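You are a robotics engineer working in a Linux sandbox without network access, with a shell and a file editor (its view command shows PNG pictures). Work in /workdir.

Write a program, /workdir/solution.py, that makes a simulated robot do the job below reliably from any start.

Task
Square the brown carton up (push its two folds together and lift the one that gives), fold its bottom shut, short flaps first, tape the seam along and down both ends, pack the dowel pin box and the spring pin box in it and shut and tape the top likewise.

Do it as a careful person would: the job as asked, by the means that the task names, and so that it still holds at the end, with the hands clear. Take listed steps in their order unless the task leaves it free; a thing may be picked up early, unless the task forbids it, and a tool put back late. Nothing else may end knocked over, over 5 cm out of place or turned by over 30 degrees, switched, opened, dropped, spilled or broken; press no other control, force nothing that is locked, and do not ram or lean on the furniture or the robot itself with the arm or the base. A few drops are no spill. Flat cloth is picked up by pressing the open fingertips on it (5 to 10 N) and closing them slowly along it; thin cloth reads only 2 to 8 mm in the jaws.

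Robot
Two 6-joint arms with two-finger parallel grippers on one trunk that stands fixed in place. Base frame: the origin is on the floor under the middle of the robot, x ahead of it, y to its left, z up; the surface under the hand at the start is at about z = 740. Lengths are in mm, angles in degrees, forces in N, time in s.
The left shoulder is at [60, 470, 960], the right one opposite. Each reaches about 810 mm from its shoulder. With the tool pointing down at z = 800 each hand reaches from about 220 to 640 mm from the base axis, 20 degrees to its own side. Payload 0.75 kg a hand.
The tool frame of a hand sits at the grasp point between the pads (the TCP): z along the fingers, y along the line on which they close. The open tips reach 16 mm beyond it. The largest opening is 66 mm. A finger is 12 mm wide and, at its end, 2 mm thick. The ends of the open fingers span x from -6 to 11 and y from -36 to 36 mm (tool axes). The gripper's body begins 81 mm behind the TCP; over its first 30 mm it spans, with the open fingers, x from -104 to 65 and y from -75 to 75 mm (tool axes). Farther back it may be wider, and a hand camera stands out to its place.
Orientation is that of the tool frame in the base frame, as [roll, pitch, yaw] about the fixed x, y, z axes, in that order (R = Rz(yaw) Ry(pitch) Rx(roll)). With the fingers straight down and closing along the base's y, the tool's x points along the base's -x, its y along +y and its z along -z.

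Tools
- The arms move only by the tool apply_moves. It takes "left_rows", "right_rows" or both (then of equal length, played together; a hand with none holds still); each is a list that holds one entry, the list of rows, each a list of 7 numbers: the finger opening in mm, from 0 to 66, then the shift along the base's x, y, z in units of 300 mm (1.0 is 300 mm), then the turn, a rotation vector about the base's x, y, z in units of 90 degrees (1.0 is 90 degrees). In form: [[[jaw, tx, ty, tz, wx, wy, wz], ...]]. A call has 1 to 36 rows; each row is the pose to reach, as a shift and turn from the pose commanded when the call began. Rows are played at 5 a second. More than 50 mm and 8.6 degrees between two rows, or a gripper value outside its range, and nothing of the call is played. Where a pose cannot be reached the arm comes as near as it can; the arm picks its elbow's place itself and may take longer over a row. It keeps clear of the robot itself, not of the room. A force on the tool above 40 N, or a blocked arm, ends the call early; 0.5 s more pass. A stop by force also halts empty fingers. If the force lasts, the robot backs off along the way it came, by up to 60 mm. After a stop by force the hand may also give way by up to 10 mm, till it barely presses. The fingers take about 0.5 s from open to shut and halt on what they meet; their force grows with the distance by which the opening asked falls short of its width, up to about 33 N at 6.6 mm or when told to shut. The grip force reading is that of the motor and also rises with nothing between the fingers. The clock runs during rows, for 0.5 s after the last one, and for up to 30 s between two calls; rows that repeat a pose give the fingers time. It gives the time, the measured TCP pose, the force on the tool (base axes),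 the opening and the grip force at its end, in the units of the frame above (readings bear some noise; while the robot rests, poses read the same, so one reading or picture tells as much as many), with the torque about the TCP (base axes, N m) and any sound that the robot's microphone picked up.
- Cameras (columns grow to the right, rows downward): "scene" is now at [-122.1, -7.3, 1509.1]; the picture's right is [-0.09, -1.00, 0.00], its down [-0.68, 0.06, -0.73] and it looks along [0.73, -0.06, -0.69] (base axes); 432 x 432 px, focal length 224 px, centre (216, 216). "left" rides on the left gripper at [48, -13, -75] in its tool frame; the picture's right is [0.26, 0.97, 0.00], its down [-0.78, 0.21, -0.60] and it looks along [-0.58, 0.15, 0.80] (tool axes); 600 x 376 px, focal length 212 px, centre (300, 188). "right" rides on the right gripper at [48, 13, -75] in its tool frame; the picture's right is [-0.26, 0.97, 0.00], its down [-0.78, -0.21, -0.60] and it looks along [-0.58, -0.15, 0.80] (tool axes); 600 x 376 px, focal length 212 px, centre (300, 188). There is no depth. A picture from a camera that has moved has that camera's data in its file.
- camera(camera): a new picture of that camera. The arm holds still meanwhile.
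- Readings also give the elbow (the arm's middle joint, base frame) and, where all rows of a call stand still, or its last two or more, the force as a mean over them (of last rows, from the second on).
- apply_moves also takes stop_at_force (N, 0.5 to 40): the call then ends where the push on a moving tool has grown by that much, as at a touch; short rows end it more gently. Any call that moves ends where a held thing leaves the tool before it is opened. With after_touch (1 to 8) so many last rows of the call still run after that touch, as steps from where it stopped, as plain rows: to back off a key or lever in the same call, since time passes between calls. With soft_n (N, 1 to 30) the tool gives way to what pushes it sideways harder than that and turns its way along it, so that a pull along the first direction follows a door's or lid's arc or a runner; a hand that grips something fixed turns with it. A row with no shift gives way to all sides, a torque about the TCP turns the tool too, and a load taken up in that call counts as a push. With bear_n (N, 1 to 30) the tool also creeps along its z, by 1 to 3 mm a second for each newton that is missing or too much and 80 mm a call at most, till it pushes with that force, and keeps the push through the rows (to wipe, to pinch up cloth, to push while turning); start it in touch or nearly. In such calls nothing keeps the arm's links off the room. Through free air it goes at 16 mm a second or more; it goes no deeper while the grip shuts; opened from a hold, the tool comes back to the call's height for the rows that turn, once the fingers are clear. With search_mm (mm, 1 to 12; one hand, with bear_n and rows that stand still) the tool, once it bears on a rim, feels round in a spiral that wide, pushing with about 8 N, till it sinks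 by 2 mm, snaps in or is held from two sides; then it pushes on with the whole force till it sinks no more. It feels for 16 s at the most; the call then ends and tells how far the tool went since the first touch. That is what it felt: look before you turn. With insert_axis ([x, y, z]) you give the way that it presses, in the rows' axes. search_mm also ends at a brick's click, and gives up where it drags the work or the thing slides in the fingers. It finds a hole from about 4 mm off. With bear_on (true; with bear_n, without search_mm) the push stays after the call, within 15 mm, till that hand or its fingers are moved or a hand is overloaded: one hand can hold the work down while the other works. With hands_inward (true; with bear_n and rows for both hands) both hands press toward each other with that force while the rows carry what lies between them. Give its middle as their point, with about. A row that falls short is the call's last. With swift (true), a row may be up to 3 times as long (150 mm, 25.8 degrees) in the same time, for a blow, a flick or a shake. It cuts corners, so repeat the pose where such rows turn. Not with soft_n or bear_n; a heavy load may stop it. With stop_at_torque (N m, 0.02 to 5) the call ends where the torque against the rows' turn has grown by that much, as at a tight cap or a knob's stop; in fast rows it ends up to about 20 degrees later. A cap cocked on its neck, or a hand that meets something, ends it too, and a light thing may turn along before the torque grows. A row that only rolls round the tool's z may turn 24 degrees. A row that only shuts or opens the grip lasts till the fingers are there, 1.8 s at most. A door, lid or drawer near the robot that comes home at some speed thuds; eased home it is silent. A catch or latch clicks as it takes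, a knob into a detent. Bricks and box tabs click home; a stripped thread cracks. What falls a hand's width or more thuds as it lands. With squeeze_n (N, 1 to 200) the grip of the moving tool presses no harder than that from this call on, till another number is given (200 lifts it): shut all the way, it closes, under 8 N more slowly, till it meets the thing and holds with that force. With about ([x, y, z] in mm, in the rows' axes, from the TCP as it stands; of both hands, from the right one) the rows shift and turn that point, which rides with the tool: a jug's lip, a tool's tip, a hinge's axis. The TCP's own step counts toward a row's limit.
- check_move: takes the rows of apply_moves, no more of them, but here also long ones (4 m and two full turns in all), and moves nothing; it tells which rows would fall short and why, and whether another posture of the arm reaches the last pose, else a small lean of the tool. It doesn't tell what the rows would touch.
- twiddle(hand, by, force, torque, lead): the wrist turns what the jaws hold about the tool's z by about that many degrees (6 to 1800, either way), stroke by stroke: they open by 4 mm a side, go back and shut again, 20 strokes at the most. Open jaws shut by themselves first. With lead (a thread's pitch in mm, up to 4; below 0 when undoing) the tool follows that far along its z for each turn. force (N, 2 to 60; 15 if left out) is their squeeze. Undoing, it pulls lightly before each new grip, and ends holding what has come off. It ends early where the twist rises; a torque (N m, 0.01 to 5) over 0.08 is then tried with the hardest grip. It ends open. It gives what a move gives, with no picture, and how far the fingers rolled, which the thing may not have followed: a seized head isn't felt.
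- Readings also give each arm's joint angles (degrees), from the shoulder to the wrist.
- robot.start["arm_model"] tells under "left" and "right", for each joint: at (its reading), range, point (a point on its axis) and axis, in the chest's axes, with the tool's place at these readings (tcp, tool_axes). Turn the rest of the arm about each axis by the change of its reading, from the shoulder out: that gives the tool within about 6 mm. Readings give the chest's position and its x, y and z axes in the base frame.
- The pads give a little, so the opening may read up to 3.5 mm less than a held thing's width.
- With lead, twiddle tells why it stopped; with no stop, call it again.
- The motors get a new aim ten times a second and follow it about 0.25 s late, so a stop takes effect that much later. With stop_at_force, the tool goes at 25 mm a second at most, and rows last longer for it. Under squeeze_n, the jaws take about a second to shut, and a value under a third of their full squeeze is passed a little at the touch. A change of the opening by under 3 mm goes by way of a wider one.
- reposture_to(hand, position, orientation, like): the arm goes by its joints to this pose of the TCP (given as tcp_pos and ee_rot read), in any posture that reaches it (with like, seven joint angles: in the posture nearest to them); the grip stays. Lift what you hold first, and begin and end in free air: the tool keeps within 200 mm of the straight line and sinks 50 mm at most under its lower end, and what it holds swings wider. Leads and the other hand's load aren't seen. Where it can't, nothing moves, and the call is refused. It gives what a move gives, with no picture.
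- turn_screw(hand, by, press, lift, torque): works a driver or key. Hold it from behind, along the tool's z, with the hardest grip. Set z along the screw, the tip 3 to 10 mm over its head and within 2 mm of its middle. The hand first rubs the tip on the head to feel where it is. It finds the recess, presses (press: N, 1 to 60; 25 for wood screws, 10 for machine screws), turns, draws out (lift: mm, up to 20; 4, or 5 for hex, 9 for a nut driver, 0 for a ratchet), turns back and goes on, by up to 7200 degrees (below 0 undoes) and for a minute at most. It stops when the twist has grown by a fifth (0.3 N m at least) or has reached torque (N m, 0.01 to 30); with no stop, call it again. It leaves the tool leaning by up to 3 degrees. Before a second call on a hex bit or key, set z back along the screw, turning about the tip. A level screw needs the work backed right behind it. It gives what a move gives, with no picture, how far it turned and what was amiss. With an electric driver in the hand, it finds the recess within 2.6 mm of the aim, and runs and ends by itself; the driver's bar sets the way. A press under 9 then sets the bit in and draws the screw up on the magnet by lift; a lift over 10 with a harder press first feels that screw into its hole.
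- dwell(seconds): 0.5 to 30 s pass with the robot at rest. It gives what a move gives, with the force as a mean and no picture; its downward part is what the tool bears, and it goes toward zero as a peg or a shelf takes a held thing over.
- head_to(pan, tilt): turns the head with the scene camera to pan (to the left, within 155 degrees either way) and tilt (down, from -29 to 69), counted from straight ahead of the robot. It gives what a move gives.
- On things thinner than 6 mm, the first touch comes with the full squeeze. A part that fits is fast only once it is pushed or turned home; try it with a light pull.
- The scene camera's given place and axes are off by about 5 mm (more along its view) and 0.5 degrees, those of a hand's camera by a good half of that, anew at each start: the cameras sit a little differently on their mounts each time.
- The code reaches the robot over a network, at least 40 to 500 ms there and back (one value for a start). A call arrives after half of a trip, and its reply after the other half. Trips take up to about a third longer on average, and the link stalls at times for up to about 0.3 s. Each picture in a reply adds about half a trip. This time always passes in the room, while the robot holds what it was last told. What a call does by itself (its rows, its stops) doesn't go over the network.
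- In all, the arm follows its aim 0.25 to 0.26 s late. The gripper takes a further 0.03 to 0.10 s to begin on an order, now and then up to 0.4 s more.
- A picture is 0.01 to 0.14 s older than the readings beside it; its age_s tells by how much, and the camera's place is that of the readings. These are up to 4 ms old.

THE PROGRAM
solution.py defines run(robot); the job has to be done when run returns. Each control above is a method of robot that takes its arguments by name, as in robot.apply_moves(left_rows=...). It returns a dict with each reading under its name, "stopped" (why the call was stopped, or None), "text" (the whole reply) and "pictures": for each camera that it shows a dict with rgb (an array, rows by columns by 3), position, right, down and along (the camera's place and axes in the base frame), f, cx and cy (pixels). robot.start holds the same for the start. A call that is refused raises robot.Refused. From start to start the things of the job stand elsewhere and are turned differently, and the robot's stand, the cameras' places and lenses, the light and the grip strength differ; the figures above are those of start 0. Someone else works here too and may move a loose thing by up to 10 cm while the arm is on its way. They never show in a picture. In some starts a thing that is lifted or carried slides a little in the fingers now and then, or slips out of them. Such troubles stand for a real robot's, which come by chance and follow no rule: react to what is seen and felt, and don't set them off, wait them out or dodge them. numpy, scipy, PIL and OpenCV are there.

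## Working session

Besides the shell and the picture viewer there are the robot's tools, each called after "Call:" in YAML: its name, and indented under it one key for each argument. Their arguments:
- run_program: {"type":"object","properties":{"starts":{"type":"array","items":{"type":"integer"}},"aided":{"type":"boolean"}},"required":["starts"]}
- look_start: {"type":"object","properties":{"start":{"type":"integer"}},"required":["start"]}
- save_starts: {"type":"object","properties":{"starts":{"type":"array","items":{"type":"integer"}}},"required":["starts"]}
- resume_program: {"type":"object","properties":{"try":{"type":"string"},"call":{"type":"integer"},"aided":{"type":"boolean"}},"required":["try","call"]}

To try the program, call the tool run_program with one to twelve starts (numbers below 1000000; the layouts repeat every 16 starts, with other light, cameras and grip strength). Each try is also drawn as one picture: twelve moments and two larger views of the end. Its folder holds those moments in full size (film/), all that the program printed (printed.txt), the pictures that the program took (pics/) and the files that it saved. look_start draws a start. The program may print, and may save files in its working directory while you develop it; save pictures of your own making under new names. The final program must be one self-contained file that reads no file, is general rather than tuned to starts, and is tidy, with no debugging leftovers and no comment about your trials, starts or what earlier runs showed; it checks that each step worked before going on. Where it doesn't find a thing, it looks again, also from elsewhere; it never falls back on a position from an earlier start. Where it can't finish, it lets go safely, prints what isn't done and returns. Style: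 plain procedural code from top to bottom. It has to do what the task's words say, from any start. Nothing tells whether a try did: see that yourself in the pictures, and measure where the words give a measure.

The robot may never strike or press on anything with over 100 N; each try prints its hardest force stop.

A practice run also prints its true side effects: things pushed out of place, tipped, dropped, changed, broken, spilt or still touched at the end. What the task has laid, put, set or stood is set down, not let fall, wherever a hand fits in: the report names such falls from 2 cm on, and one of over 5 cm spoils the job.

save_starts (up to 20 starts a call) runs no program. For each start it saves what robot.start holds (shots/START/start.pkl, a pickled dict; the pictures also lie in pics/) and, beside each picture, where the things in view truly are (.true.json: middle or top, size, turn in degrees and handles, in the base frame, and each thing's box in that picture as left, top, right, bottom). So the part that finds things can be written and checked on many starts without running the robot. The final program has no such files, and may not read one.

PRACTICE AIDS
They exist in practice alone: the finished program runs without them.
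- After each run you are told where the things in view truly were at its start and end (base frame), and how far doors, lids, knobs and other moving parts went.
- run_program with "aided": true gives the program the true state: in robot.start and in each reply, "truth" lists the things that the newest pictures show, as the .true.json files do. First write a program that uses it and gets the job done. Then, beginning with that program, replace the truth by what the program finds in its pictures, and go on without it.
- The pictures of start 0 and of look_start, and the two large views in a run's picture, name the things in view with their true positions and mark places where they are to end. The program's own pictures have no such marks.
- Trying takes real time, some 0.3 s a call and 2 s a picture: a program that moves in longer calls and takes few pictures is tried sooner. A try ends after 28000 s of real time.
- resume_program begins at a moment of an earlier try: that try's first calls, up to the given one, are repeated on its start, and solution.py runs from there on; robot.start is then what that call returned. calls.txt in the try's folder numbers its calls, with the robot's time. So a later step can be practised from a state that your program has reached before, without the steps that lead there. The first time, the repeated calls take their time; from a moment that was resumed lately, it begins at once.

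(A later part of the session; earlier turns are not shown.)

```bash
cd /workdir && wc -l exp/{core,dev,steps,job,see,flow,dev2}.py && cat exp/core.py
```

```text
  358 exp/core.py
   83 exp/dev.py
   55 exp/steps.py
  814 exp/job.py
  402 exp/see.py
  446 exp/flow.py
   50 exp/dev2.py
 2208 total
import re
from contextlib import suppress
from itertools import product

import numpy as np
import cv2
from scipy.ndimage import map_coordinates
from scipy.optimize import least_squares
from scipy.spatial.transform import Rotation

X, Y, Z = np.eye(3)
HANDS = ("left", "right")
SIDE = {"left": 1, "right": -1}
SHOULDER = {h: np.array([60.0, 470 * SIDE[h], 960]) for h in HANDS}
LIMITS = np.array([[-172, 172], [-102, 68], [18, 175], [-172, 172], [-103, 124], [-172, 172]], float)
TOOL = np.array([[0, 0, 1], [0, 1, 0], [-1, 0, 0]], float)
SAG = np.array([0, 2.85, 1.05, 4.5, 1.3, 0])
FRICTION = np.array([0.15, 0.25, 0.36, 0.2, 0.27, 0.26])
FRICTION_LOAD = np.array([0, 1.6, 0.47, 0.6, 0, 0])
GIVE = np.array([0.26, 0.19, 0.2, 0.65, 0.54, 4])
LOAD_BEND = np.array([0, 0, 0, 17.5, 16, 0])
NO_LOAD = 0, np.zeros(3)

state = {"picture shift": np.zeros(2), "heard": ""}
arms = {h: {"load": NO_LOAD, "zero": np.zeros(6)} for h in HANDS}


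class Trouble(Exception):
    """A step could not be done."""


def vec(*v):
    return np.array(v, float)


def unit(v):
    return np.asarray(v, float) / np.linalg.norm(v)


def turn(axis, degrees):
    return Rotation.from_rotvec(unit(axis) * np.radians(degrees)).as_matrix()


def rotvec(R):
    return Rotation.from_matrix(R).as_rotvec()


def matrix(w):
    return Rotation.from_rotvec(w).as_matrix()


def angle(R):
    return np.degrees(np.linalg.norm(rotvec(R)))


def sin(d):
    return np.sin(np.radians(d))


def cos(d):
    return np.cos(np.radians(d))


def heading(d):
    return vec(cos(d), sin(d), 0)


def bearing(v):
    return np.degrees(np.arctan2(v[1], v[0]))


def wrap(d, period=360):
    return (d + period / 2) % period - period / 2


def frame(z, y):
    z = unit(z)
    y = unit(y - z * (y @ z))
    return np.column_stack([np.cross(y, z), y, z])


def rx(d):
    return np.array([[1, 0, 0], [0, cos(d), -sin(d)], [0, sin(d), cos(d)]])


def ry(d):
    return np.array([[cos(d), 0, sin(d)], [0, 1, 0], [-sin(d), 0, cos(d)]])


def rz(d):
    return np.array([[cos(d), -sin(d), 0], [sin(d), cos(d), 0], [0, 0, 1]])


# ---------------------------------------------------------------- arms

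def links(hand, q, as_read=False):
    """TCP, tool axes, and each joint's axis and a point on it: where they truly are, or where the robot reads them."""
    s = SIDE[hand]
    q = q if as_read else q + arms[hand]["zero"]
    shoulder = SHOULDER[hand]
    upper = rz(-s * q[0]) @ ry(q[1])
    elbow = shoulder + upper @ [60, 0, 300]
    fore = upper @ ry(q[2] - 90)
    wrist = elbow + 300 * fore[:, 0]
    rolled = fore @ rx(-s * q[3])
    end = rolled @ ry(q[4]) @ rx(-s * q[5])
    axes = np.array([-s * Z, upper[:, 1], upper[:, 1], -s * fore[:, 0], rolled[:, 1], -s * end[:, 0]])
    return wrist + 200 * end[:, 0], end @ TOOL, axes, np.array([shoulder, shoulder, elbow, wrist, wrist, wrist])


def solve(hand, p, R, near=None, flip=False, as_read=False):
    """Joint angles for a pose, in the posture nearest to near; None if it is too far away."""
    s = SIDE[hand]
    w = p - 200 * R[:, 2] - SHOULDER[hand]
    d, a = np.linalg.norm(w), np.hypot(60, 300)
    c1, c2 = (a * a + d * d - 9e4) / (2 * a * d), (a * a + 9e4 - d * d) / (600 * a)
    if max(abs(c1), abs(c2)) > 1:
        return None
    offset = np.degrees(np.arctan2(60, 300))
    q1 = np.degrees(np.arctan2(np.hypot(w[0], w[1]), w[2]) - np.arccos(c1)) - offset
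    q2 = 180 - np.degrees(np.arccos(c2)) + offset
    M = (rz(bearing(w)) @ ry(q1 + q2 - 90)).T @ R @ TOOL.T
    q = vec(-s * bearing(w), q1, q2, -s * np.degrees(np.arctan2(M[1, 0], -M[2, 0])),
            np.degrees(np.arccos(np.clip(M[0, 0], -1, 1))), -s * np.degrees(np.arctan2(M[0, 1], M[0, 2])))
    both = wrap(np.array([q, q * [1, 1, 1, 1, -1, 1] + [0, 0, 0, 180, 0, 180]]) - (0 if as_read else arms[hand]["zero"]))
    if near is None:
        return both[int(flip)]
    return min((near + wrap(c - near) for c in both), key=lambda c: np.abs(c - near).sum())


def slack(q):
    return -99 if q is None else np.minimum(q - LIMITS[:, 0], LIMITS[:, 1] - q).min()


def room(hand, poses, flip=False):
    """The least distance (degrees) from a joint's end, a straight wrist or a stretched elbow along a chain of poses."""
    q, least = None, 99
    for pose in poses:
        q = solve(hand, pose[0], pose[1], q, flip)
        least = min(least, slack(q))
        if q is None:
            break
        least = min(least, (-q[4] if flip else q[4]) - 5, (q[2] - 24) / 4)
    return least


def call(name, **args):
    reply = getattr(state["robot"], name)(**args)
    if "left_tcp_pos" in reply:
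        state["reading"] = reply
    state["heard"] += str(reply.get("heard", ""))
    return reply


def reading(hand, name):
    return np.array(state["reading"][hand + "_" + name], float)


def pose_of(hand):
    return reading(hand, "tcp_pos"), Rotation.from_euler("xyz", reading(hand, "ee_rot"), degrees=True).as_matrix()


def levers(hand, q, point, force=-Z):
    """The torque (N m) that a force at a point of the tool has about each joint."""
    p, R, axes, points = links(hand, q)
    return np.einsum("ij,ij->i", np.cross(p + R @ point - points, force), axes) / 1000


def joints(hand):
    """The measured joint angles, with the bend that the hand's load adds beyond the motors."""
    q = solve(hand, *pose_of(hand), reading(hand, "joint angles")[[0, 1, 3, 4, 5, 6]], as_read=True)
    mass, point = arms[hand]["load"]
    return q + mass * LOAD_BEND * levers(hand, q, point)


def felt(hand):
    return links(hand, joints(hand))[:2]


def goal_of(hand):
    return links(hand, arms[hand]["q"])[:2]


def lag(hand):
    return goal_of(hand)[0] - felt(hand)[0]


def adopt(hand):
    """Take the measured pose as both goal and command, as the robot does after a stop."""
    arms[hand].update(q=joints(hand), sent=pose_of(hand), way=np.zeros(6), bias=np.zeros(6), trim=np.zeros(3),
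                      push=np.zeros(3))


def command(hand):
    """The pose to ask for so that the soft joints come to rest at the goal."""
    arm = arms[hand]
    mass, point = arm["load"]
    own, load = levers(hand, arm["q"], -100 * Z), mass * levers(hand, arm["q"], point)
    droop = SAG * own + (9.81 * GIVE + LOAD_BEND) * load - GIVE * levers(hand, arm["q"], 16 * Z, arm["push"])
    q = arm["q"] + arm["bias"] - droop + (FRICTION + FRICTION_LOAD * np.abs(own + 0.5 * load)) * arm["way"]
    p, R = links(hand, np.clip(q, LIMITS[:, 0] - 2, LIMITS[:, 1] + 1), as_read=True)[:2]
    return p + arm["trim"], R


def between(a, b, t):
    return a[0] + (b[0] - a[0]) * t, matrix(rotvec(b[1] @ a[1].T) * t) @ a[1]


def steps(a, b, step, turn_step):
    return max(1, int(np.ceil(max(np.linalg.norm(b[0] - a[0]) / step, angle(b[1] @ a[1].T) / turn_step) - 1e-6)))


def play(plan, hold=0, pushes=None, may_stop=False, loose=False, **options):
    """Play equally long lists of joint goals; False if the robot stopped early and that was allowed.

    With loose, the rows go on when something slides out from between the fingers."""
    rows = {h: [arms[h]["sent"]] for h in plan}
    count = len(next(iter(plan.values())))
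    for k in range(count):
        aims = {}
        for h in plan:
            arm = arms[h]
            if pushes and h in pushes:
                arm["push"] = arm["push"] + (pushes[h] - arm["push"]) / (count - k)
            arm["way"] = np.clip(arm["way"] + (plan[h][k] - arm["q"]) / 0.15, -1, 1)
            arm["q"] = plan[h][k]
            aims[h] = command(h)
        n = max(steps(rows[h][-1], aims[h], 49, 8.4) for h in plan)
        for h in plan:
            last = rows[h][-1]
            rows[h] += [between(last, aims[h], (i + 1) / n) for i in range(n)]
    rows = {h: r[1:] + r[-1:] * hold for h, r in rows.items()}
    first = 0
    while first < len(next(iter(rows.values()))):
        args = {}
        for h, r in rows.items():
            p0, R0 = arms[h]["sent"]
            part = r[first:first + 36]
            args[h + "_rows"] = [[[float(arms[h]["jaw"]), *((p - p0) / 300).round(6).tolist(),
                                   *(rotvec(R @ R0.T) / (np.pi / 2)).round(6).tolist()] for p, R in part]]
            arms[h]["sent"] = part[-1]
        reply = call("apply_moves", **args, **options)
        slipped = re.search(r"row (\d+).*left the tool", reply["stopped"] or "")
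        if slipped and loose:
            for h in plan:
                arms[h]["sent"] = pose_of(h)
            first += int(slipped.group(1))
        elif reply["stopped"] or "out of reach" in reply["text"]:
            for h in plan:
                adopt(h)
            if may_stop:
                return False
            raise Trouble(reply["stopped"] or "a pose was out of reach")
        else:
            first += 36
    return True


def move(left=None, right=None, step=30, turn_step=6, hold=0, **options):
    """Straight moves through poses (position, axes); None keeps what the hand has."""
    routes = {h: r if isinstance(r, list) else [r] for h, r in zip(HANDS, (left, right)) if r is not None}
    plan = {h: [arms[h]["q"]] for h in routes}
    now = {h: goal_of(h) for h in routes}
    for k in range(max(map(len, routes.values()))):
        then = {}
        for h, r in routes.items():
            pose = (*r[min(k, len(r) - 1)], None, None)
            then[h] = tuple(now[h][i] if pose[i] is None else pose[i] for i in range(2))
        n = max(steps(now[h], then[h], step, turn_step) for h in routes)
        for h in routes:
            for i in range(n):
                q = solve(h, *between(now[h], then[h], (i + 1) / n), plan[h][-1])
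                if slack(q) < 0:
                    raise Trouble(f"the {h} hand cannot reach {then[h][0].round()}")
                plan[h].append(q)
        now = then
    return play({h: p[1:] for h, p in plan.items()}, hold, **options)


def shift(left=None, right=None, **options):
    return move(*[None if d is None else (goal_of(h)[0] + d,) for h, d in zip(HANDS, (left, right))], **options)


def posture(hand, pose, flip=False):
    q = solve(hand, *pose, flip=flip)
    if slack(q) < 0:
        raise Trouble(f"the {hand} hand cannot reach {pose[0].round()}")
    return q


def sweep(ends):
    """Go to joint angles through free air: the TCP along a line where it can, the wrist by its joints."""
    lines = {h: (goal_of(h)[0], links(h, q)[0]) for h, q in ends.items()}
    n = 1 + int(max(max(np.abs(q - arms[h]["q"]).max() / 7, np.linalg.norm(lines[h][1] - lines[h][0]) / 35)
                    for h, q in ends.items()))
    plan = {h: [] for h in ends}
    for h, (p0, p1) in lines.items():
        for t in np.arange(1, n + 1) / n:
            mixed = arms[h]["q"] + (ends[h] - arms[h]["q"]) * t
            for _ in range(3):
                tcp, _, axes, points = links(h, mixed)
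                J = np.radians(np.cross(axes[:3], tcp - points[:3]).T)
                mixed[:3] += np.linalg.solve(J.T @ J + 0.3 * np.eye(3), J.T @ (p0 + (p1 - p0) * t - tcp))
                mixed = np.clip(mixed, LIMITS[:, 0], LIMITS[:, 1])
            plan[h].append(mixed)
    return play(plan)


def swing(left=None, right=None, flip=False):
    return sweep({h: posture(h, pose, flip) for h, pose in zip(HANDS, (left, right)) if pose is not None})


def repose(hand, q, splits=3):
    """Let the robot go to joint angles by its own way, in parts if it must; this also sets its command anew."""
    arm = arms[hand]
    before = dict(arm)
    arm.update(way=np.clip((q - arm["q"]) / 0.15, -1, 1), q=q, bias=np.zeros(6), trim=np.zeros(3), push=np.zeros(3))
    p, R = arm["sent"] = command(hand)
    try:
        call("reposture_to", hand=hand, position=p.tolist(), like=np.insert(q, 2, 0).tolist(),
             orientation=Rotation.from_matrix(R).as_euler("xyz", degrees=True).tolist())
    except state["robot"].Refused as refusal:
        arm.update(before)
        if not splits:
            raise Trouble(f"the {hand} arm cannot change its posture") from refusal
        midway = (q + arm["q"]) / 2
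        midway[4] = np.copysign(max(abs(midway[4]), 25), q[4])
        repose(hand, midway, splits - 1)
        repose(hand, q, splits - 1)


def settle(*hands, tolerance=2, tries=2):
    """Take out what is left between goal and reading, in free air."""
    for _ in range(tries):
        off = [h for h in hands if np.linalg.norm(lag(h)) > tolerance]
        if not off:
            return
        for h in off:
            arm = arms[h]
            error = arm["q"] - joints(h)
            matters = np.abs(error) > [0.12, 0.12, 0.15, 0.3, 0.3, 0.5]
            arm["bias"] = arm["bias"] + 0.7 * error * matters
            arm["way"] = np.where(matters, np.sign(error), arm["way"])
        play({h: [arms[h]["q"]] for h in off})


def jaws(left=None, right=None, wait=3, **options):
    hands = [h for h, j in zip(HANDS, (left, right)) if j is not None]
    for h, j in zip(HANDS, (left, right)):
        if j is not None:
            arms[h]["jaw"] = j
    return play({h: [arms[h]["q"]] for h in hands}, wait, **options)


def press(left=None, right=None, rows=5, hold=0):
    """Let the hands push with these forces (N) where they stand, raising them row by row."""
    ends = {h: f for h, f in zip(HANDS, (left, right)) if f is not None}
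    return play({h: [arms[h]["q"]] * rows for h in ends}, hold, ends)
```

```bash
cd /workdir && sed -n 1,420p exp/job.py
```

```text
# ---------------------------------------------------------------- hands

PARK = vec(20, 0, 88)
TABLE = 740
HALF_LONG, HALF_WIDE, HALF_HIGH, FLAP = 101.75, 71.75, 50.5, 71
SHORT_HINGE, TOP = 46.5, 52.3
HEIGHTS = {-1: TABLE + HALF_HIGH + FLAP, 0: TABLE + 73.5, 1: TABLE + 55}
FLAT_TOP, BOX_TOP = TABLE + 10, TABLE + 34


def stance(x, y, course, up):
    """The carton's pose on the table: open top down (-1), lying with an open end toward the robot (0) or top up (1)."""
    a = heading(course)
    c = up * Z if up else np.cross(Z, a)
    return vec(x, y, HEIGHTS[up]), np.column_stack([a, np.cross(c, a), c])


def flat_pose(x, y, course):
    return vec(x, y, FLAT_TOP), rz(course - 90)


def course_of(pose):
    return bearing(pose[1][:, 0])


def apart(a, b, period=360):
    """How far two poses on the table are from each other: in mm and in degrees."""
    return vec(np.linalg.norm((a[0] - b[0])[:2]), abs(wrap(course_of(a) - course_of(b), period)))


def fingertips(point, along, closing):
    R = frame(along, closing)
    return point - 16 * R[:, 2], R


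def tip_of(hand):
    p, R = felt(hand)
    return p + 16 * R[:, 2]


def raised(pose, height):
    return pose[0] + height * Z, pose[1]


def reachable(hand, pose, flip=False, need=8, most=60):
    """The pose, leaning about the fingertips toward the shoulder as far as the arm's reach asks."""
    across, tip = np.cross(Z, SHOULDER[hand] - pose[0]), pose[0] + 16 * pose[1][:, 2]
    options = [turn(across, lean) @ pose[1] for lean in range(0, most + 1, 2)]
    return max(((tip - 16 * R[:, 2], R) for R in options), key=lambda o: min(slack(solve(hand, *o, flip=flip)), need))


def hover(hand, pose, flip=False, height=1010):
    return reachable(hand, raised(pose, max(height - pose[0][2], 0)), flip)


def parked(q):
    return np.r_[PARK, q[3:]]


def park(*hands):
    """Lift the hands and take them out of the way and out of the picture."""
    hands = hands or HANDS
    move(**{h: hover(h, goal_of(h), arms[h]["q"][4] < 0) for h in hands})
    sweep({h: parked(arms[h]["q"]) for h in hands})


def come_over(poses, flip=False, height=1010):
    """From where they are parked, bring the hands over these poses."""
    ends = {h: posture(h, hover(h, pose, flip, height), flip) for h, pose in poses.items()}
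    for h, q in ends.items():
        repose(h, parked(q))
    sweep(ends)


def approach(poses, flip=False, height=1010):
    """Come over the carton, and see that it is still where it was."""
    come_over(poses, flip, height)
    check_unmoved()


def holds(hand, width, tolerance):
    return abs(reading(hand, "opening") - width) < tolerance


def touch_down(*hands):
    """Go on lowering the hands till they meet something; the heights at which their tips then read."""
    free = list(hands)
    for _ in range(8):
        before = {h: tip_of(h)[2] for h in free}
        shift(**{h: -3.5 * Z for h in free})
        free = [h for h in free if before[h] - tip_of(h)[2] > 1.4 or lag(h)[2] > -3]
        if not free:
            return {h: tip_of(h)[2] for h in hands}
    raise Trouble("the fingers found nothing to touch")


# ---------------------------------------------------------------- matching the arms and the scene camera

SHOWINGS = (20, 20, -45), (70, 40, 45), (45, 10, -45), (62, -30, 45)
ZERO_MEAN, ZERO_SPREAD = vec(0, 0.5, -0.3, 0, 0.5, 0), vec(1.3, 0.7, 0.7, 3.2, 1.8, 4)


def showing_pose(hand, eye, flat, lean_in, back, roll):
    """Open fingertips on the line from the scene camera to the flat carton, the hand's bulky side turned away."""
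    sight = flat[0] + vec(15, 75 * SIDE[hand], 0) - eye
    along = turn(Y, back) @ turn(X, -SIDE[hand] * lean_in) @ -Z
    closing = turn(along, SIDE[hand] * roll) @ np.cross(sight, along)
    return reachable(hand, fingertips(eye + sight * (890 - eye[2]) / sight[2], along, closing))


def calibrate(flat):
    """Show each hand to the scene camera in several postures, and work out the joints' zeros and the picture's shift."""
    empty, sightings = look(), []
    jaws(66, 66, wait=0)
    for hand in HANDS:
        poses = [showing_pose(hand, empty["eye"], flat, *how) for how in SHOWINGS]
        come_over({hand: poses[0]})
        for pose in poses:
            swing(**{hand: pose})
            call("dwell", seconds=0.5)
            tips, match = find_fingertips(look(), empty, felt(hand))
            if match<0.8: print('   cal',hand,round(match,2),(tips-project(empty,placed(felt(hand),FINGERTIPS))).ravel()) #d
            if match > 0.7:
                sightings.append((hand, joints(hand), tips))
        park(hand)
    if min(sum(h == hand for h, *_ in sightings) for hand in HANDS) < 2:
        raise Trouble("the fingers were not seen well enough")
    fit_zeros(empty, sightings)


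def fit_zeros(view, sightings):
    """Arms like these are set up so that an upright tool is read about right; each joint by itself may be far off."""
    upright = {h: posture(h, (vec(350, 150 * SIDE[h], 900), frame(-Z, Y))) for h in HANDS}

    def errors(unknowns):
        zeros, picture_shift = dict(zip(HANDS, unknowns[:12].reshape(2, 6))), unknowns[12:]
        parts = [picture_shift / 1.8]
        for h in HANDS:
            parts += [(zeros[h] - ZERO_MEAN) / ZERO_SPREAD, (links(h, upright[h] + zeros[h])[0] - links(h, upright[h])[0] + 4 * Z) / 4.5]
        for h, q, tips in sightings:
            off = (project(view, placed(links(h, q + zeros[h]), FINGERTIPS)) + picture_shift - tips).ravel() / 0.5
            parts.append(off / (1 + off ** 2 / 6) ** 0.25)
        return np.concatenate(parts)

    fit = least_squares(errors, np.zeros(14))
    for h, zero in zip(HANDS, fit.x[:12].reshape(2, 6)):
        arms[h]["zero"] = arms[h]["zero"] + zero
    state["picture shift"] = state["picture shift"] + fit.x[12:]
    print('   zeros',fit.x[:6],fit.x[6:12],fit.x[12:],round(fit.cost,1)) #d


# ---------------------------------------------------------------- squaring up

def slide_flat(start, end):
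    """Press the fingertips of both hands on the flat carton, turn it square and slide it to a place."""
    def tips(pose, height=0):
        return {h: reachable(h, fingertips(pose[0] + pose[1] @ vec(-25, 115 * SIDE[h], height), -Z, Y), need=10) for h in HANDS}

    square = vec(end[0][0], start[0][1] + 0.25 * (end[0][1] - start[0][1]), FLAT_TOP), end[1]
    path = [between(a, b, t) for a, b in ((start, square), (square, end)) for t in (0.25, 0.5, 0.75, 1)]
    jaws(0, 0, wait=0)
    come_over(tips(start))
    move(**tips(start, 25))
    settle(*HANDS)
    check_unmoved()
    move(**tips(start), step=6)
    press(-8 * Z, -8 * Z)
    move(**{h: [tips(pose)[h] for pose in path] for h in HANDS}, step=10, turn_step=3)
    st('slid') #d
    press(0 * Z, 0 * Z, rows=2)
    move(**tips(end, 40), step=10)
    park()


def square_up(tube, wall, poke_at):
    """Push the two folds together, lift the right one, and fold the tube past square so that it stays square."""
    v = tube[1][:, 0]
    fold = vec(*tube[0][:2], 0) + (100 + 70 * cos(wall)) * v
    level, beside = {h: TABLE for h in HANDS}, {h: 0 for h in HANDS}
    begin = wall - 5 if wall > 12 else poke_at

    def poke(hand, across, height, lean):
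        along = -Z * cos(lean) - SIDE[hand] * v * sin(lean)
        return fingertips(fold + (across + beside[hand]) * v + (level[hand] + height) * Z, along, np.cross(np.cross(v, Z), along))

    def left(opened, gap=0):
        t = np.clip((opened - 35) / 40, 0, 1)
        return poke("left", gap + 1 + 3 * t, 14 * t, 37 + 15 * t)

    def right(opened, gap=0):
        lean = np.interp(opened, [25, 55], [37, 27])
        return poke("right", -201 - gap - 140 * cos(opened), np.interp(opened, [75, 105], [140, 145]) * sin(opened), lean)

    def thrust(opened):
        diagonal = unit(v * (200 + 140 * cos(opened)) - Z * 140 * sin(opened))
        return np.interp(opened, [15, 40, 100], [14, 7, 5]) * diagonal - 5 * Z * (opened > 105)

    def feel_folds():
        for gap in (6, 2, -2, -6, -10):
            move(left(begin, gap), right(begin, gap), step=4)
            give = (lag("right") - lag("left")) @ v
            if give > 8:
                beside.update({h: SIDE[h] * (gap + (give - 10) / 2) for h in HANDS})
                return
        raise Trouble("the fingers did not meet the folds")

    def open_to(*angles):
        for opened in angles:
            force = thrust(opened)
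            if opened > begin:
                move(left(opened), right(opened), step=6, turn_step=3, pushes={"left": -(force @ v) * v, "right": force})

    jaws(0, 0, wait=0)
    wide = {"left": left(0, 22), "right": right(0, 22)}
    come_over(wide)
    move(**{h: raised(p, 30) for h, p in wide.items()}, step=20)
    check_unmoved()
    move(**{h: raised(p, 5) for h, p in wide.items()}, step=20)
    level.update(touch_down(*HANDS))
    move(left(begin, 20), right(begin, 20))
    settle(*HANDS, tolerance=1.2)
    if begin < 9:
        feel_folds()
    move(left(begin), right(begin), step=4)
    press(-(thrust(begin) @ v) * v, (thrust(begin) @ v) * v)
    st(f'push {I(level.values())} {I(beside.values())}') #d
    span = np.linalg.norm(tip_of("left") - tip_of("right"))
    open_to(9, 16, 25, 35)
    print('   span',round(span),round(np.linalg.norm(tip_of("left") - tip_of("right")))) #d
    if begin < 9 and np.linalg.norm(tip_of("left") - tip_of("right")) > span - 8:
        move(left(0, 16), right(35, 50), step=8, pushes={h: 0 * Z for h in HANDS})
        raise Trouble("the fold did not lift")
    open_to(47, 60, 75, 90, 105)
    press(right=thrust(106), rows=2)
    move([raised(left(105, 16), 40), raised(left(105, 65), 70)], step=12, pushes={"left": 0 * Z})
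    for opened in (115, 123, 129, 133, 137, 141):
        moved = move(right=right(opened), step=6, pushes={"right": thrust(opened)}, may_stop=True)
        if not moved or (opened > 125 and lag("right") @ v > 3):
            break
    st(f'arc {opened} h {tip_of("right")[2]-level["right"]:.0f}',['right']) #d
    call("dwell", seconds=4)
    for opened in (125, 110, 95):
        move(right=right(opened), step=8, pushes={"right": thrust(opened) * (opened - 95) / 40})
    move(right=raised(right(90, 25), 25), step=10)
    park()


# ---------------------------------------------------------------- turning the carton

def clamp(hand, pose, line, tilt, spot, squeeze):
    """Open fingertips on an end wall, closing along a line and at a spot given in the carton's axes."""
    p, R = pose
    out, closing = SIDE[hand] * R[:, 0], R @ line
    up = np.cross(out, closing)
    up *= np.sign(up[2])
    along = -out * cos(tilt) - up * sin(tilt)
    side = np.sign(np.cross(along, closing)[2])
    return fingertips(p + R @ spot + out * (103.5 - squeeze), along, side * closing)


def carry(poses, lift, line, tilt, spot, squeeze, flip=False, jaw=66):
    """Take the carton between both hands through poses."""
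    start, end = poses[0], poses[-1]
    path = [start, start, start, raised(start, lift)]
    for a, b in zip(poses, poses[1:]):
        parts = steps(a, b, 40, 9)
        path += [raised(between(a, b, t), lift * (1 + 0.7 * sin(180 * t))) for t in np.arange(1, parts + 1) / parts]
    path += [raised(end, min(lift, 10)), raised(end, 1)]

    def both(pose, depth):
        return {h: clamp(h, pose, line, tilt, spot, depth) for h in HANDS}

    jaws(jaw, jaw, wait=0)
    approach(both(start, -50), flip)
    move(**{h: [both(start, depth)[h] for depth in (-50, -25)] for h in HANDS})
    settle(*HANDS)
    for h in HANDS:
        arms[h]["trim"] = SIDE[h] * 0.6 * squeeze * start[1][:, 0]
    for k, pose in enumerate(path):
        move(**both(pose, squeeze), step=12 if 0 < k < len(path) - 1 else 6, turn_step=4)
        dbg_carry(k,pose,len(path)) #d
        a = pose[1][:, 0]
        if (tip_of("left") - tip_of("right")) @ a < 190 - squeeze / 2 and k > 1:
            raise Trouble("the carton is not firm between the hands")
        lags = {h: lag(h) for h in HANDS}
        preload = np.mean([-SIDE[h] * (lags[h] + arms[h]["trim"]) @ a for h in HANDS])
        gap = (lags["left"] - lags["right"]) @ a / 2
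        for h in HANDS:
            arms[h]["trim"] = arms[h]["trim"] + 0.6 * (lags[h] + SIDE[h] * (preload - squeeze - gap) * a)
            arms[h]["trim"][2] = max(arms[h]["trim"][2], -5)
    move(**both(end, 0), step=4)
    for h in HANDS:
        arms[h]["trim"] = np.zeros(3)
    move(**both(end, -25), step=5)
    move(**both(end, -45), step=10)
    park()


def slew(start, end, firmness):
    """Turn and shift the standing carton: the empty one clear of the table, the upright one pushed endwise if it can be."""
    lift, squeeze, poses = 6, 4, [start, end]
    if start[1][2, 2] > 0:
        way = end[0] - start[0]
        via = (end[0], start[1]) if abs(way @ start[1][:, 0]) > abs(way @ end[1][:, 0]) else (start[0], end[1])
        lift, squeeze, poses = 1, 8, [start, via, end]
    carry(poses, lift, Y, 62, start[1].T @ (25 * Z), squeeze * firmness)


def lay_down(start, end):
    """A quarter turn of the taped carton that brings its open top toward the robot."""
    top = unit(end[1].T @ Z + start[1].T @ Z)
    carry([start, end], 30, np.cross(X, top), 38, 10 * Z + end[1].T @ (5 * Z), 9, flip=True, jaw=24)


def stand_up(start, end):
    """Pinch the upper flap of the lying carton's near end and raise that end, the far edge sliding on the table."""
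    courses = course_of(start), course_of(end)
    far = end[0][2] - TABLE
    edges = [vec(*pose[0][:2], TABLE) + d * heading(course - 90) for pose, course, d in zip((start, end), courses, (far, -73.5))]

    def pinch(tipped, tilt, sign, depth=28):
        t = np.clip((tipped - 15) / 65, 0, 1)
        a = heading(courses[0] + t * (courses[1] - courses[0]))
        ahead = np.cross(a, Z)
        edge = edges[0] + t * (edges[1] - edges[0]) + (3 - 5 * t + 8 * sin(180 * t)) * Z
        hinge = edge + turn(a, tipped) @ (145 * Z - (far + HALF_HIGH) * ahead)
        R = turn(a, tilt)
        return fingertips(hinge - (FLAP - depth) * R @ ahead, R @ (ahead * cos(20) + a * sin(20)), sign * R @ Z)

    def route(sign):
        p, R = pinch(0, 25, sign)
        astride = p + vec(0, 0, -22), R
        return [(astride[0] - 60 * np.cross(start[1][:, 0], Z), R), astride,
                *[pinch(tipped, max(25, 8 + 0.94 * tipped), sign) for tipped in range(10, 91, 10)]]

    flip, way = max(((flip, route(sign)) for sign in (1, -1) for flip in (False, True)), key=lambda o: room("right", o[1], o[0]))
    jaws(right=66, wait=0)
    approach({"right": way[0]}, flip)
    move(right=way[0], step=20)
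    settle("right")
    move(right=way[1:3], step=8)
    jaws(right=0, wait=4)
    if not holds("right", 3, 2):
        raise Trouble("the fingers did not get the flap")
    for pose in way[3:]:
        move(right=pose, step=12, turn_step=4)
    st('end',['right']); cs() #d
    jaws(right=40)
    shift(right=-50 * way[-1][1][:, 2], step=12)
    park("right")


# ---------------------------------------------------------------- flaps

def short_flap_pose(hand, pose, radius, fold, lean, opening=66):
    """The inner one of the open fingers on a short flap that is folded inward by so many degrees."""
    a = pose[1][:, 0]
    out = SIDE[hand] * a
    tip = pose[0] + out * (HALF_LONG - radius * sin(fold)) + Z * (SHORT_HINGE + radius * cos(fold)) + 8 * np.cross(a, Z)
    p, R = fingertips(tip, -Z * cos(lean) - out * sin(lean), a)
    return p + SIDE[hand] * R[:, 1] * opening / 2, R


def long_flap_pose(hand, pose, radius, fold, lean, aslant=0.7):
    """Shut fingertips on a long flap that is folded inward by so many degrees."""
    a = pose[1][:, 0]
    out = SIDE[hand] * np.cross(Z, a)
    along = -Z - out * np.tan(np.radians(lean)) - aslant * SIDE[hand] * a
    tip = pose[0] + out * (HALF_WIDE - radius * sin(fold)) + Z * (HALF_HIGH + radius * cos(fold))
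    return reachable(hand, fingertips(tip, along, np.cross(along, -out)), need=14, most=30)


def flap_routes(place, pose, way, right_way=None):
    return {h: [place(h, pose, *w) for w in ways] for h, ways in zip(HANDS, (way, right_way or way))}


def begin_at(routes, jaw, height):
    """Bring both hands down to the first poses of their routes."""
    first = {h: route[0] for h, route in routes.items()}
    jaws(jaw, jaw, wait=0)
    approach(first, height=height)
    move(**first, step=15)
    settle(*HANDS)


def fold_short_flaps(pose):
    """Push each short flap in while the other hand backs the carton; pinch both so that they spring back to about level."""
    def go(hands, *way, **options):
        move(**{h: [short_flap_pose(h, pose, *w) for w in way] for h in hands}, **options)

    inward = (50, -22, 34), (45, -6, 32), (42, 15, 30), (40, 45, 25), (38, 70, 20), (37, 90, 15), (38, 112, 12)
    astride = 46, 128, 8
    begin_at(flap_routes(short_flap_pose, pose, [(40, -70, 42)], [(62, -45, 34)]), 66, pose[0][2] + 160)
    go(["left"], (10, -30, 42), step=6)
    go(["right"], *inward, step=5)
    go(["right"], (40, 70, 15), (50, 20, 25), (40, -50, 38), (28, -115, 42), step=12)
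    go(["right"], (13, -155, 42), step=6)
    go(["left"], (26, -65, 42), (56, -45, 34), step=10)
    go(["left"], *inward, astride, step=5)
    go(["right"], (28, -115, 42), (45, -40, 35), (60, 20, 20), step=12)
    go(["right"], (45, 50, 15), (38, 90, 12), (38, 112, 10), astride, step=5)
    for opening in (50, 36, 24, 16, 11):
        jaws(opening, opening, wait=1, loose=True)
    call("dwell", seconds=3)
    st('pinch'); cs() #d
    jaws(24, 24, wait=2, loose=True)
    jaws(66, 66, wait=2, loose=True)
    go(HANDS, (38, 112, 10), (30, 90, 10), (90, 10, 20), step=12)
    park()


def fold_long_flaps(pose, spread):
    """Fold the near flap in while the right hand backs the carton, then the far one while the left holds it down."""
    def go(hand, *way, force=0, step=5):
        fold = way[-1][1]
        push = force * (SIDE[hand] * np.cross(pose[1][:, 0], Z) * cos(fold) - Z * sin(fold))
        move(**{hand: [long_flap_pose(hand, pose, *w) for w in way]}, step=step, pushes={hand: push})

    near = [(88, -85, 40), (66, -82, 40), (60, -62, 38), (54, -42, 33), (48, -24, 28)] if spread else [(54, -32, 28)]
```

```bash
cd /workdir && sed -n 420,820p exp/job.py
```

```text
    near = [(88, -85, 40), (66, -82, 40), (60, -62, 38), (54, -42, 33), (48, -24, 28)] if spread else [(54, -32, 28)]
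    lean = 38 if spread else 22
    beside = pose[0] - 135 * spread * pose[1][:, 0], pose[1]
    begin_at({"left": [long_flap_pose("left", pose, *near[0])], "right": [long_flap_pose("right", beside, 36, -70, lean)]},
             0, pose[0][2] + 160)
    go("right", (36, -70, lean), step=15)
    go("right", (10, -30, lean))
    far = [(26, -62, lean), (56, -42, 25), (50, -24, 25)] if spread else [(22, -50, lean), (48, -20, lean)]
    for hand, way in (("left", near), ("right", far)):
        go(hand, *way, (46, -6, 22), step=6)
        go(hand, (43, 15, 20), (42, 35, 20), force=5)
        go(hand, (41, 52, 20), (40, 70, 20), force=9)
        go(hand, (40, 92, 20), force=16 if hand == "left" else 12)
    call("dwell", seconds=2)
    move(**flap_routes(long_flap_pose, pose, [(44, 55, 20), (110, 10, 15)]), step=12, pushes={h: 0 * Z for h in HANDS})
    park()


def spread_short_flaps(pose):
    routes = flap_routes(short_flap_pose, pose, [(58, 32, 8), (52, 5, 8), (52, -20, 5), (52, -45, 5)])
    begin_at(routes, 66, 1000)
    move(**routes, step=6)
    call("dwell", seconds=2)
    move(**flap_routes(short_flap_pose, pose, [(52, -20, 5), (55, 5, 8), (110, 5, 12)]), step=10)
    park()


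def spread_long_flaps(pose):
    """Bend the long flaps outward, the near one far, so that a hand fits into the carton."""
    outward = [(np.interp(fold, [-30, 5, 25], [50, 56, 62]), fold, 5, np.interp(fold, [-60, 5], [0.35, 0.7]))
               for fold in (25, 5, -10, -20, -32, -45, -58, -70, -85, -100, -112)]
    inward = [*outward[8:0:-2], (90, 5, 5, 0.7)]
    routes, returns = (flap_routes(long_flap_pose, pose, way, [(r, max(fold, -45), 5) for r, fold, *_ in way])
                       for way in (outward, inward))
    begin_at(routes, 0, 1000)
    move(**routes, step=6)
    st('spread'); cs() #d
    call("dwell", seconds=3)
    move(**returns, step=8)
    park()


# ---------------------------------------------------------------- tape

GUN_LOAD = 0.5, vec(55, -5, 55)
GUN_HOLD = vec(130, 19, 135), frame(vec(sin(46), 0, -cos(46)), -Y).T


def gun_pose(carton, along, height, pitch, aside=0, hold=GUN_HOLD):
    """The left hand's pose that has the roller at a place of the seam's frame, the handle leading and raised by pitch.

    A low handle also points a little to the left, so that a push on the roller keeps the gun against its stop in the hand."""
    t = carton[1][:, 0]
    left = np.cross(Z, t)
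    gun = np.column_stack([-cos(pitch) * t - sin(pitch) * Z, cos(pitch) * Z - sin(pitch) * t, left])
    R = rz(np.interp(pitch, [10, 50], [6, 0])) @ gun @ hold[1].T
    return carton[0] + along * t + aside * left + (TOP + height) * Z - R @ hold[0], R


def bar_pose(carton, aside, height, along=22, lean=58):
    """The right hand's shut fingers laid across the seam."""
    t = carton[1][:, 0]
    left = np.cross(Z, t)
    d = left * sin(lean) - Z * cos(lean)
    pose = fingertips(carton[0] + along * t + aside * left + (TOP + height) * Z, d, np.cross(t, d))
    return reachable("right", pose, need=14, most=16)


def taping_place(up):
    """Where both hands reach the whole seam best."""
    return stance(315, 8, 43, up) if up < 0 else stance(325, 10, 47, up)


def handle_pose(gun, tilt=0):
    return gun[0] + gun[1] @ vec(50, 0, -7), gun[1] @ frame(vec(sin(tilt), 0, -cos(tilt)), -Y)


def within_roll(gun, route):
    """The gun's pose, turned about the grip as little as the wrist's range asks for a route."""
    for yaw in range(0, 25, 2):
        turned = gun[0] + gun[1] @ (50 * X - 50 * heading(yaw)), gun[1] @ rz(yaw)
        if room("left", route(turned)) > 2:
            break
    return turned


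def take_gun(gun):
    """Lift the gun with a light grip, so that it swings against its stop in the hand, then grip it hard."""
    def grip_on(pose):
        return handle_pose(within_roll(pose, lambda g: [raised(handle_pose(g, 20), z) for z in (0, 130)]), 20)

    grip = grip_on(gun)
    jaws(60, wait=0)
    come_over({"left": grip})
    move([raised(grip, 80), raised(grip, 45)])
    settle("left")
    grip = grip_on(closer_look("left", find_gun, gun, 360))
    move([raised(grip, 35), grip], step=10)
    settle("left", tolerance=3, tries=1)
    jaws(0, wait=5)
    st('gun',['left']) #d
    if not holds("left", 22, 4):
        raise Trouble("the fingers did not get the tape gun's handle")
    arms["left"]["load"] = GUN_LOAD
    move(raised(grip, 130), step=10, hold=5, squeeze_n=18)
    move(reachable("left", raised(grip, 330), need=30), step=15, hold=3, squeeze_n=200)
    print('   lifted',reading('left','opening'),reading('left','grip_force'),hang_true()) #d
    repose("left", arms["left"]["q"])


def put_gun(gun):
    def route(g):
        return [reachable("left", raised(handle_pose(g, 25), 280), need=2), raised(handle_pose(g, 25), 90), raised(handle_pose(g, 20), 4)]

    gun = within_roll((gun[0] + vec(-6, 10, 0), gun[1]), route)
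    high, near, down = route(gun)
    swing(high)
    move(near, step=15)
    settle("left")
    move(down, step=6, may_stop=True)
    arms["left"]["load"] = NO_LOAD
    jaws(0, wait=1, loose=True)
    jaws(50)
    move(raised(handle_pose(gun, 10), 120))
    park("left")


def relay_gun(gun, rest, blocks):
    """Lift a fallen gun by the end of its handle so that it hangs, and lay it down on its side plate."""
    def route(side, tilt, last_tilt):
        closing = side * unit(np.cross(Z, gun[1][:, 0]))
        across = closing @ gun[1]
        on_edge = abs(across[2]) > abs(across[1])
        grip = np.maximum(placed(gun, -34 * X), (0, -999, TABLE + 18)), frame(turn(closing, side * tilt) @ -Z, closing)
        R = rest[1] @ frame(ry(last_tilt) @ -Z, np.sign(-across[2] if on_edge else across[1]) * Y)
        laying = [(placed(rest, vec(np.interp(lean, [55, 85], [nose, 250]), 0, -29) + ry(-lean) @ vec(30 * sin(lean), 0, 282)), R)
                  for lean in range(0, 91, 10)]
        if on_edge:
            laying[-1] = raised(laying[-1], 15)[0], turn(rest[1][:, 0], -48) @ R
        return [raised(grip, 70), grip, (vec(*gun[0][:2], TABLE + 330), grip[1])], [raised(laying[0], 45), *laying]

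    def worth(lifting, laying):
        return min(room("left", lifting), room("left", laying), 8) + min(clearance(lifting[1], HAND_SHAPE, blocks), 15)

    nose = 470 - rest[0][0]
    lifting, laying = max((route(*how) for how in product((1, -1), (0, 20, -20, 35, -35), (-15, -25, 0))), key=lambda r: worth(*r))
    print('   relay',round(worth(lifting,laying)),I(solve('left',*lifting[1])),I(solve('left',*laying[1]))) #d
    jaws(60, wait=0)
    come_over({"left": lifting[0]})
    move(lifting[0])
    settle("left")
    move(lifting[1], step=8)
    jaws(0, wait=5)
    if not holds("left", 28, 11):
        raise Trouble("the fingers did not get the fallen tape gun")
    try:
        move(lifting[2], step=10, hold=4)
        st('hang'+gtruth(),['left']) #d
        swing(laying[0])
    finally:
        if holds("left", 28, 11):
            move(laying, step=10, turn_step=4, may_stop=True)
    st('laid'+gtruth(),['left']) #d
    jaws(54, wait=4, loose=True)
    shift(-70 * laying[-1][1][:, 2], step=10)
    park("left")


def hold_flaps(carton):
    """Press one long flap down with the left hand, and lay the right hand's fingers across both in its stead."""
    def flap(radius, fold):
        return long_flap_pose("left", carton, radius, fold, 35)

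    jaws(0, 0, wait=0)
    approach({"left": flap(70, 10), "right": bar_pose(carton, -30, 100)}, height=carton[0][2] + 130)
    move(flap(46, 20), step=10)
    settle(*HANDS)
    move([flap(42, 45), flap(41, 65)], step=5, pushes={"left": -6 * Z})
    move(flap(40, 92), step=5, pushes={"left": -15 * Z})
    move(right=bar_pose(carton, 14, 55), step=15)
    settle("right")
    move(right=bar_pose(carton, 16, 0), step=6, pushes={"right": -5 * Z})
    press(-5 * Z, -16 * Z)
    move([flap(44, 55), flap(90, 10)], step=12, pushes={"left": 0 * Z})
    st('bar',['right']); cs() #d
    park("left")


def tape_seam(carton):
    """Lay one strip up the near end, along the seam and down the far end, and cut it."""
    t = carton[1][:, 0]
    axes = np.array([t, np.cross(Z, t), Z])
    trim, seen_holds, now = np.zeros(3), [GUN_HOLD, GUN_HOLD], [60]

    def hold(pitch):
        return between(*seen_holds, np.interp(pitch, [10, 78], [0, 1]))

    def roll(*way, step=6, turn_step=2):
        now[0] = way[-1][2]
        poses = [gun_pose(carton, s + trim[0], z + trim[2], pitch, trim[1] + sum(aside), hold(pitch)) for s, z, pitch, *aside in way]
        if not move(poses, step=step, turn_step=turn_step, may_stop=True):
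            if not holds("left", 22, 6):
                raise Trouble("the tape gun slipped from the hand")
            move(poses[-1], step=4, turn_step=2, may_stop=True)
        gs(carton,str(way[-1])+'b'+I(behind()),hold(now[0])) #d

    def behind():
        """How far the roller stays behind its goal, along the seam, aside and upward."""
        (p, R), (p_felt, R_felt) = goal_of("left"), felt("left")
        return axes @ (p - p_felt + (R - R_felt) @ hold(now[0])[0])

    def lean_on(axis, wanted, *place, tries=3):
        """Move the goal till the roller bears on the carton with the wanted give."""
        for _ in range(tries):
            roll(place, step=5)
            error = wanted - behind()[axis]
            if abs(error) < (3, 0, 1.5)[axis]:
                return
            trim[axis] += np.clip(error, -10, 10)

    roll((0, 110, 60, 200), (40, 80, 30, 100), (90, 45, 10, 25), step=25, turn_step=5)
    seen_holds[:] = [see_held_gun(GUN_HOLD)] * 2
    roll((20, 85, 45, 60), (-115, 60, 78, 25), step=25, turn_step=5)
    seen_holds[1] = see_held_gun(seen_holds[0])
    roll((-148, 35, 78), (-148, 0, 84), (-140, -56, 94, -4), step=15, turn_step=4)
    roll((-112, -54, 94, -4))
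    lean_on(0, 21, -86, -46, 94, -4)
    for height in range(-2, 48, 8):
        roll((-86, height, 94, -4), step=4)
        if behind()[0] < 10:
            break
    roll((-82, 8, 86, -2), (-76, -8, 78))
    lean_on(2, -19, -70, -8, 78)
    trim[0], state["heard"] = 0, ""
    roll((-35, -8, 78), step=5)
    press(right=0 * Z, rows=2)
    move(right=[bar_pose(carton, *w) for w in ((15, 22, 30), (-50, 35, 30), (-50, 30, -75), (-38, 10, -76))], step=20)
    move(right=bar_pose(carton, -38, -4, -76), step=6)
    press(right=-16 * Z)
    st('hold',['right']); cs() #d
    for along, pitch in ((-15, 68), (5, 54), (25, 38), (45, 22), (62, 8)):
        lean_on(2, np.interp(pitch, [10, 50], [-17.5, -19]), along, -8, pitch, tries=1)
    for along in range(76, 180, 8):
        roll((along, -8, 4), step=4)
        if behind()[2] > -7:
            break
    trim[0] = along - 124
    roll((124, -12, 3))
    lean_on(0, -15, 102, -12, 3, tries=2)
    state["strip torn"] = "snap" in state["heard"]
    roll((102, -42, 3), step=4)
    roll((110, -42, 20), (114, -44, 40), (114, -44, 78), step=5, turn_step=3)
    roll((140, -40, 75), (160, 20, 65), (100, 110, 60, 200), step=20, turn_step=5)
    press(right=0 * Z, rows=2)
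    move(right=[bar_pose(carton, -38, 15, -76), bar_pose(carton, -70, 70, -76)], step=15)
    park("right")


# ---------------------------------------------------------------- packing

HAND_SHAPE = np.array([[x, y, -72] for x in (-20, 20) for y in range(-78, 79, 26)]
                      + [[x, y, z] for x, z in ((65, -70), (65, -95), (-70, -95), (-120, -95), (-120, -140)) for y in (-28, 28)]
                      + [[x, y, z] for x in (-38, 38) for y in (-38, 38) for z in (-125, -165, -205)], float)
FINGER_SHAPE = np.array([[x, y, z] for x, y, z in product((-8, 8), (-38, 38), (16, -5))], float)
BOX_LOAD, BOX_GRIP = (0.2, 10 * Z), 22
BOX_OUTLINE = np.array([[x, y, -15] for x in (-55, -27, 0, 27, 55) for y in (-22.5, 0, 22.5)], float)


def clearance(pose, shape, blocks):
    """The least distance of a shape's points from blocks, each given by its pose and two corners."""
    points = pose[0] + shape @ pose[1].T
    least = 99
    for (p, R), low, high in blocks:
        local = (points - p) @ R
        beyond = np.maximum(np.array(low) - local, local - high)
        least = min(least, (np.linalg.norm(np.maximum(beyond, 0), axis=1) + np.minimum(beyond.max(1), 0)).min())
    return least


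def gun_blocks(gun):
    return [(gun, (-55, -15, -30), (80, 15, 15)), (gun, (75, -30, -30), (190, 88, 30)), (gun, (190, -45, -30), (252, 30, 30))]


def box_block(box):
    return box, (-55, -22.5, -34), (55, 22.5, 0)


def open_carton_blocks(carton):
    return [(carton, (-104, -74, -60), (104, 74, 60)), (carton, (-100, -94, 85), (100, 135, 122)),
            (carton, (-124, -70, 85), (124, 70, 118)), (carton, (-112, -84, 60), (112, 110, 85))]


def rake_pose(hand, top):
    """Fingertips on a box's top, leaning as far as the reach asks."""
    tangent = np.cross(Z, top - SHOULDER[hand])
    return raised(reachable(hand, fingertips(top + 25 * Z, -Z, tangent), need=6), -25)


def box_grip(hand, top, back, lean=0):
    """Fingers astride a box, the hand's bulky side toward back."""
    return reachable(hand, fingertips(top + 4 * back - BOX_GRIP * Z, turn(back, lean) @ -Z, np.cross(Z, back)), need=5, most=12)


def plan_fetch(box, blocks):
    """Which hand takes a box, with which side, and from where it can; the worth of that plan comes first."""
    best = (-np.inf,)
    spots = [box[0]] + [vec(x, y, BOX_TOP) for x in range(455, 560, 15) for y in range(-270, 271, 20)]
    rakes = {h: rake_pose(h, box[0]) for h in HANDS}
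    for hand, spot in product(HANDS, spots):
        way = np.linalg.norm(spot - box[0])
        far = [np.linalg.norm((p - SHOULDER[hand])[:2]) for p in (box[0], spot)]
        if far[0] > 715 or far[1] > (565 if way else 580) or way > 180 or -way < best[0]:
            continue
        for back in (box[1][:, 0], -box[1][:, 0]):
            grip = box_grip(hand, spot, back)
            if slack(solve(hand, *grip)) < 4:
                continue
            free = [clearance(grip, HAND_SHAPE, blocks), clearance(grip, FINGER_SHAPE, blocks) + 8]
            if way:
                for t in np.linspace(0.2, 1, 5):
                    free += [clearance((box[0] + t * (spot - box[0]), box[1]), BOX_OUTLINE, blocks) + 8,
                             clearance((rakes[hand][0] + t * (spot - box[0]), rakes[hand][1]), HAND_SHAPE, blocks) + 8]
                free = np.array(free) - 12
            worth = 3 * min(*free, 20) + 12 * min(*free, 8) - 96 - way - 60 * (way > 0)
            if worth > best[0]:
                best = worth, hand, spot, back, min(free)
    return best


def rake(hand, start, end):
    """Press the fingertips on a box's top and draw it from one place to another."""
    first = rake_pose(hand, start)
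    last = first[0] + 1.1 * (end - start), first[1]
    jaws(**{hand: 18}, wait=0)
    come_over({hand: first})
    move(**{hand: [raised(first, 40), raised(first, 5)]}, step=20)
    move(**{hand: raised(first, -2)}, step=6)
    press(**{hand: -9 * Z})
    move(**{hand: raised(last, -2)}, step=10)
    press(**{hand: 0 * Z}, rows=2)
    shift(**{hand: 40 * Z + lag(hand) * [-1, -1, 0]}, step=10)
    park(hand)


def take_box(hand, box, back, find):
    """Grip a box across and lift it; the pose in which it was gripped."""
    grip = box_grip(hand, box[0], back)
    jaws(**{hand: 66}, wait=0)
    come_over({hand: grip}, height=1000)
    move(**{hand: [reachable(hand, raised(grip, 120)), raised(grip, 75), raised(grip, 42)]})
    settle(hand)
    box = closer_look(hand, find, box, 180)
    grip = box_grip(hand, box[0], box[1][:, 0] * np.sign(box[1][:, 0] @ back))
    move(**{hand: [raised(grip, 36), grip]}, step=8)
    settle(hand, tolerance=3, tries=1)
    jaws(**{hand: 0}, wait=4)
    st('shut',[hand]) #d
    if not holds(hand, 45, 5):
        raise Trouble("the fingers did not get the box")
    arms[hand]["load"] = BOX_LOAD
    return grip


def release_box(hand, above):
    arms[hand]["load"] = NO_LOAD
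    jaws(**{hand: 50}, wait=3)
    move(**{hand: above}, step=12)
    park(hand)


def put_box_back(hand, grip):
    move(**{hand: hover(hand, goal_of(hand), height=1000)}, step=15)
    swing(**{hand: hover(hand, grip, height=1000)})
    move(**{hand: [raised(grip, 60), grip]}, step=10, may_stop=True)
    release_box(hand, raised(grip, 60))


def stow_box(hand, grip, carton, slot, final):
    """Set the held box down across the carton's floor, so far (final) into its left (1) or right (-1) half."""
    a = carton[1][:, 0]
    top = vec(*carton[0][:2], placed(grip, 16 * Z)[2] + BOX_GRIP + 12)

    def over(offset, height):
        return raised(box_grip(hand, top + slot * offset * a, np.cross(Z, a), -8 * slot), height)

    move(**{hand: [raised(grip, 60), hover(hand, grip, height=1000)]}, step=15)
    swing(**{hand: hover(hand, over(30, 0), height=1000)})
    move(**{hand: reachable(hand, over(30, 130), need=5)}, step=15)
    settle(hand)
    for offset, height in ((31, 70), (34, 35), (34, 12), (final, 5), (final, -2)):
        move(**{hand: over(offset, height)}, step=8)
        if height<20: st(str(height),[hand]) #d
        if height - lag(hand)[2] > max(height + 14, 24):
            raise Trouble("the box did not go down into the carton")
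    release_box(hand, reachable(hand, over(final, 130), need=5))
```

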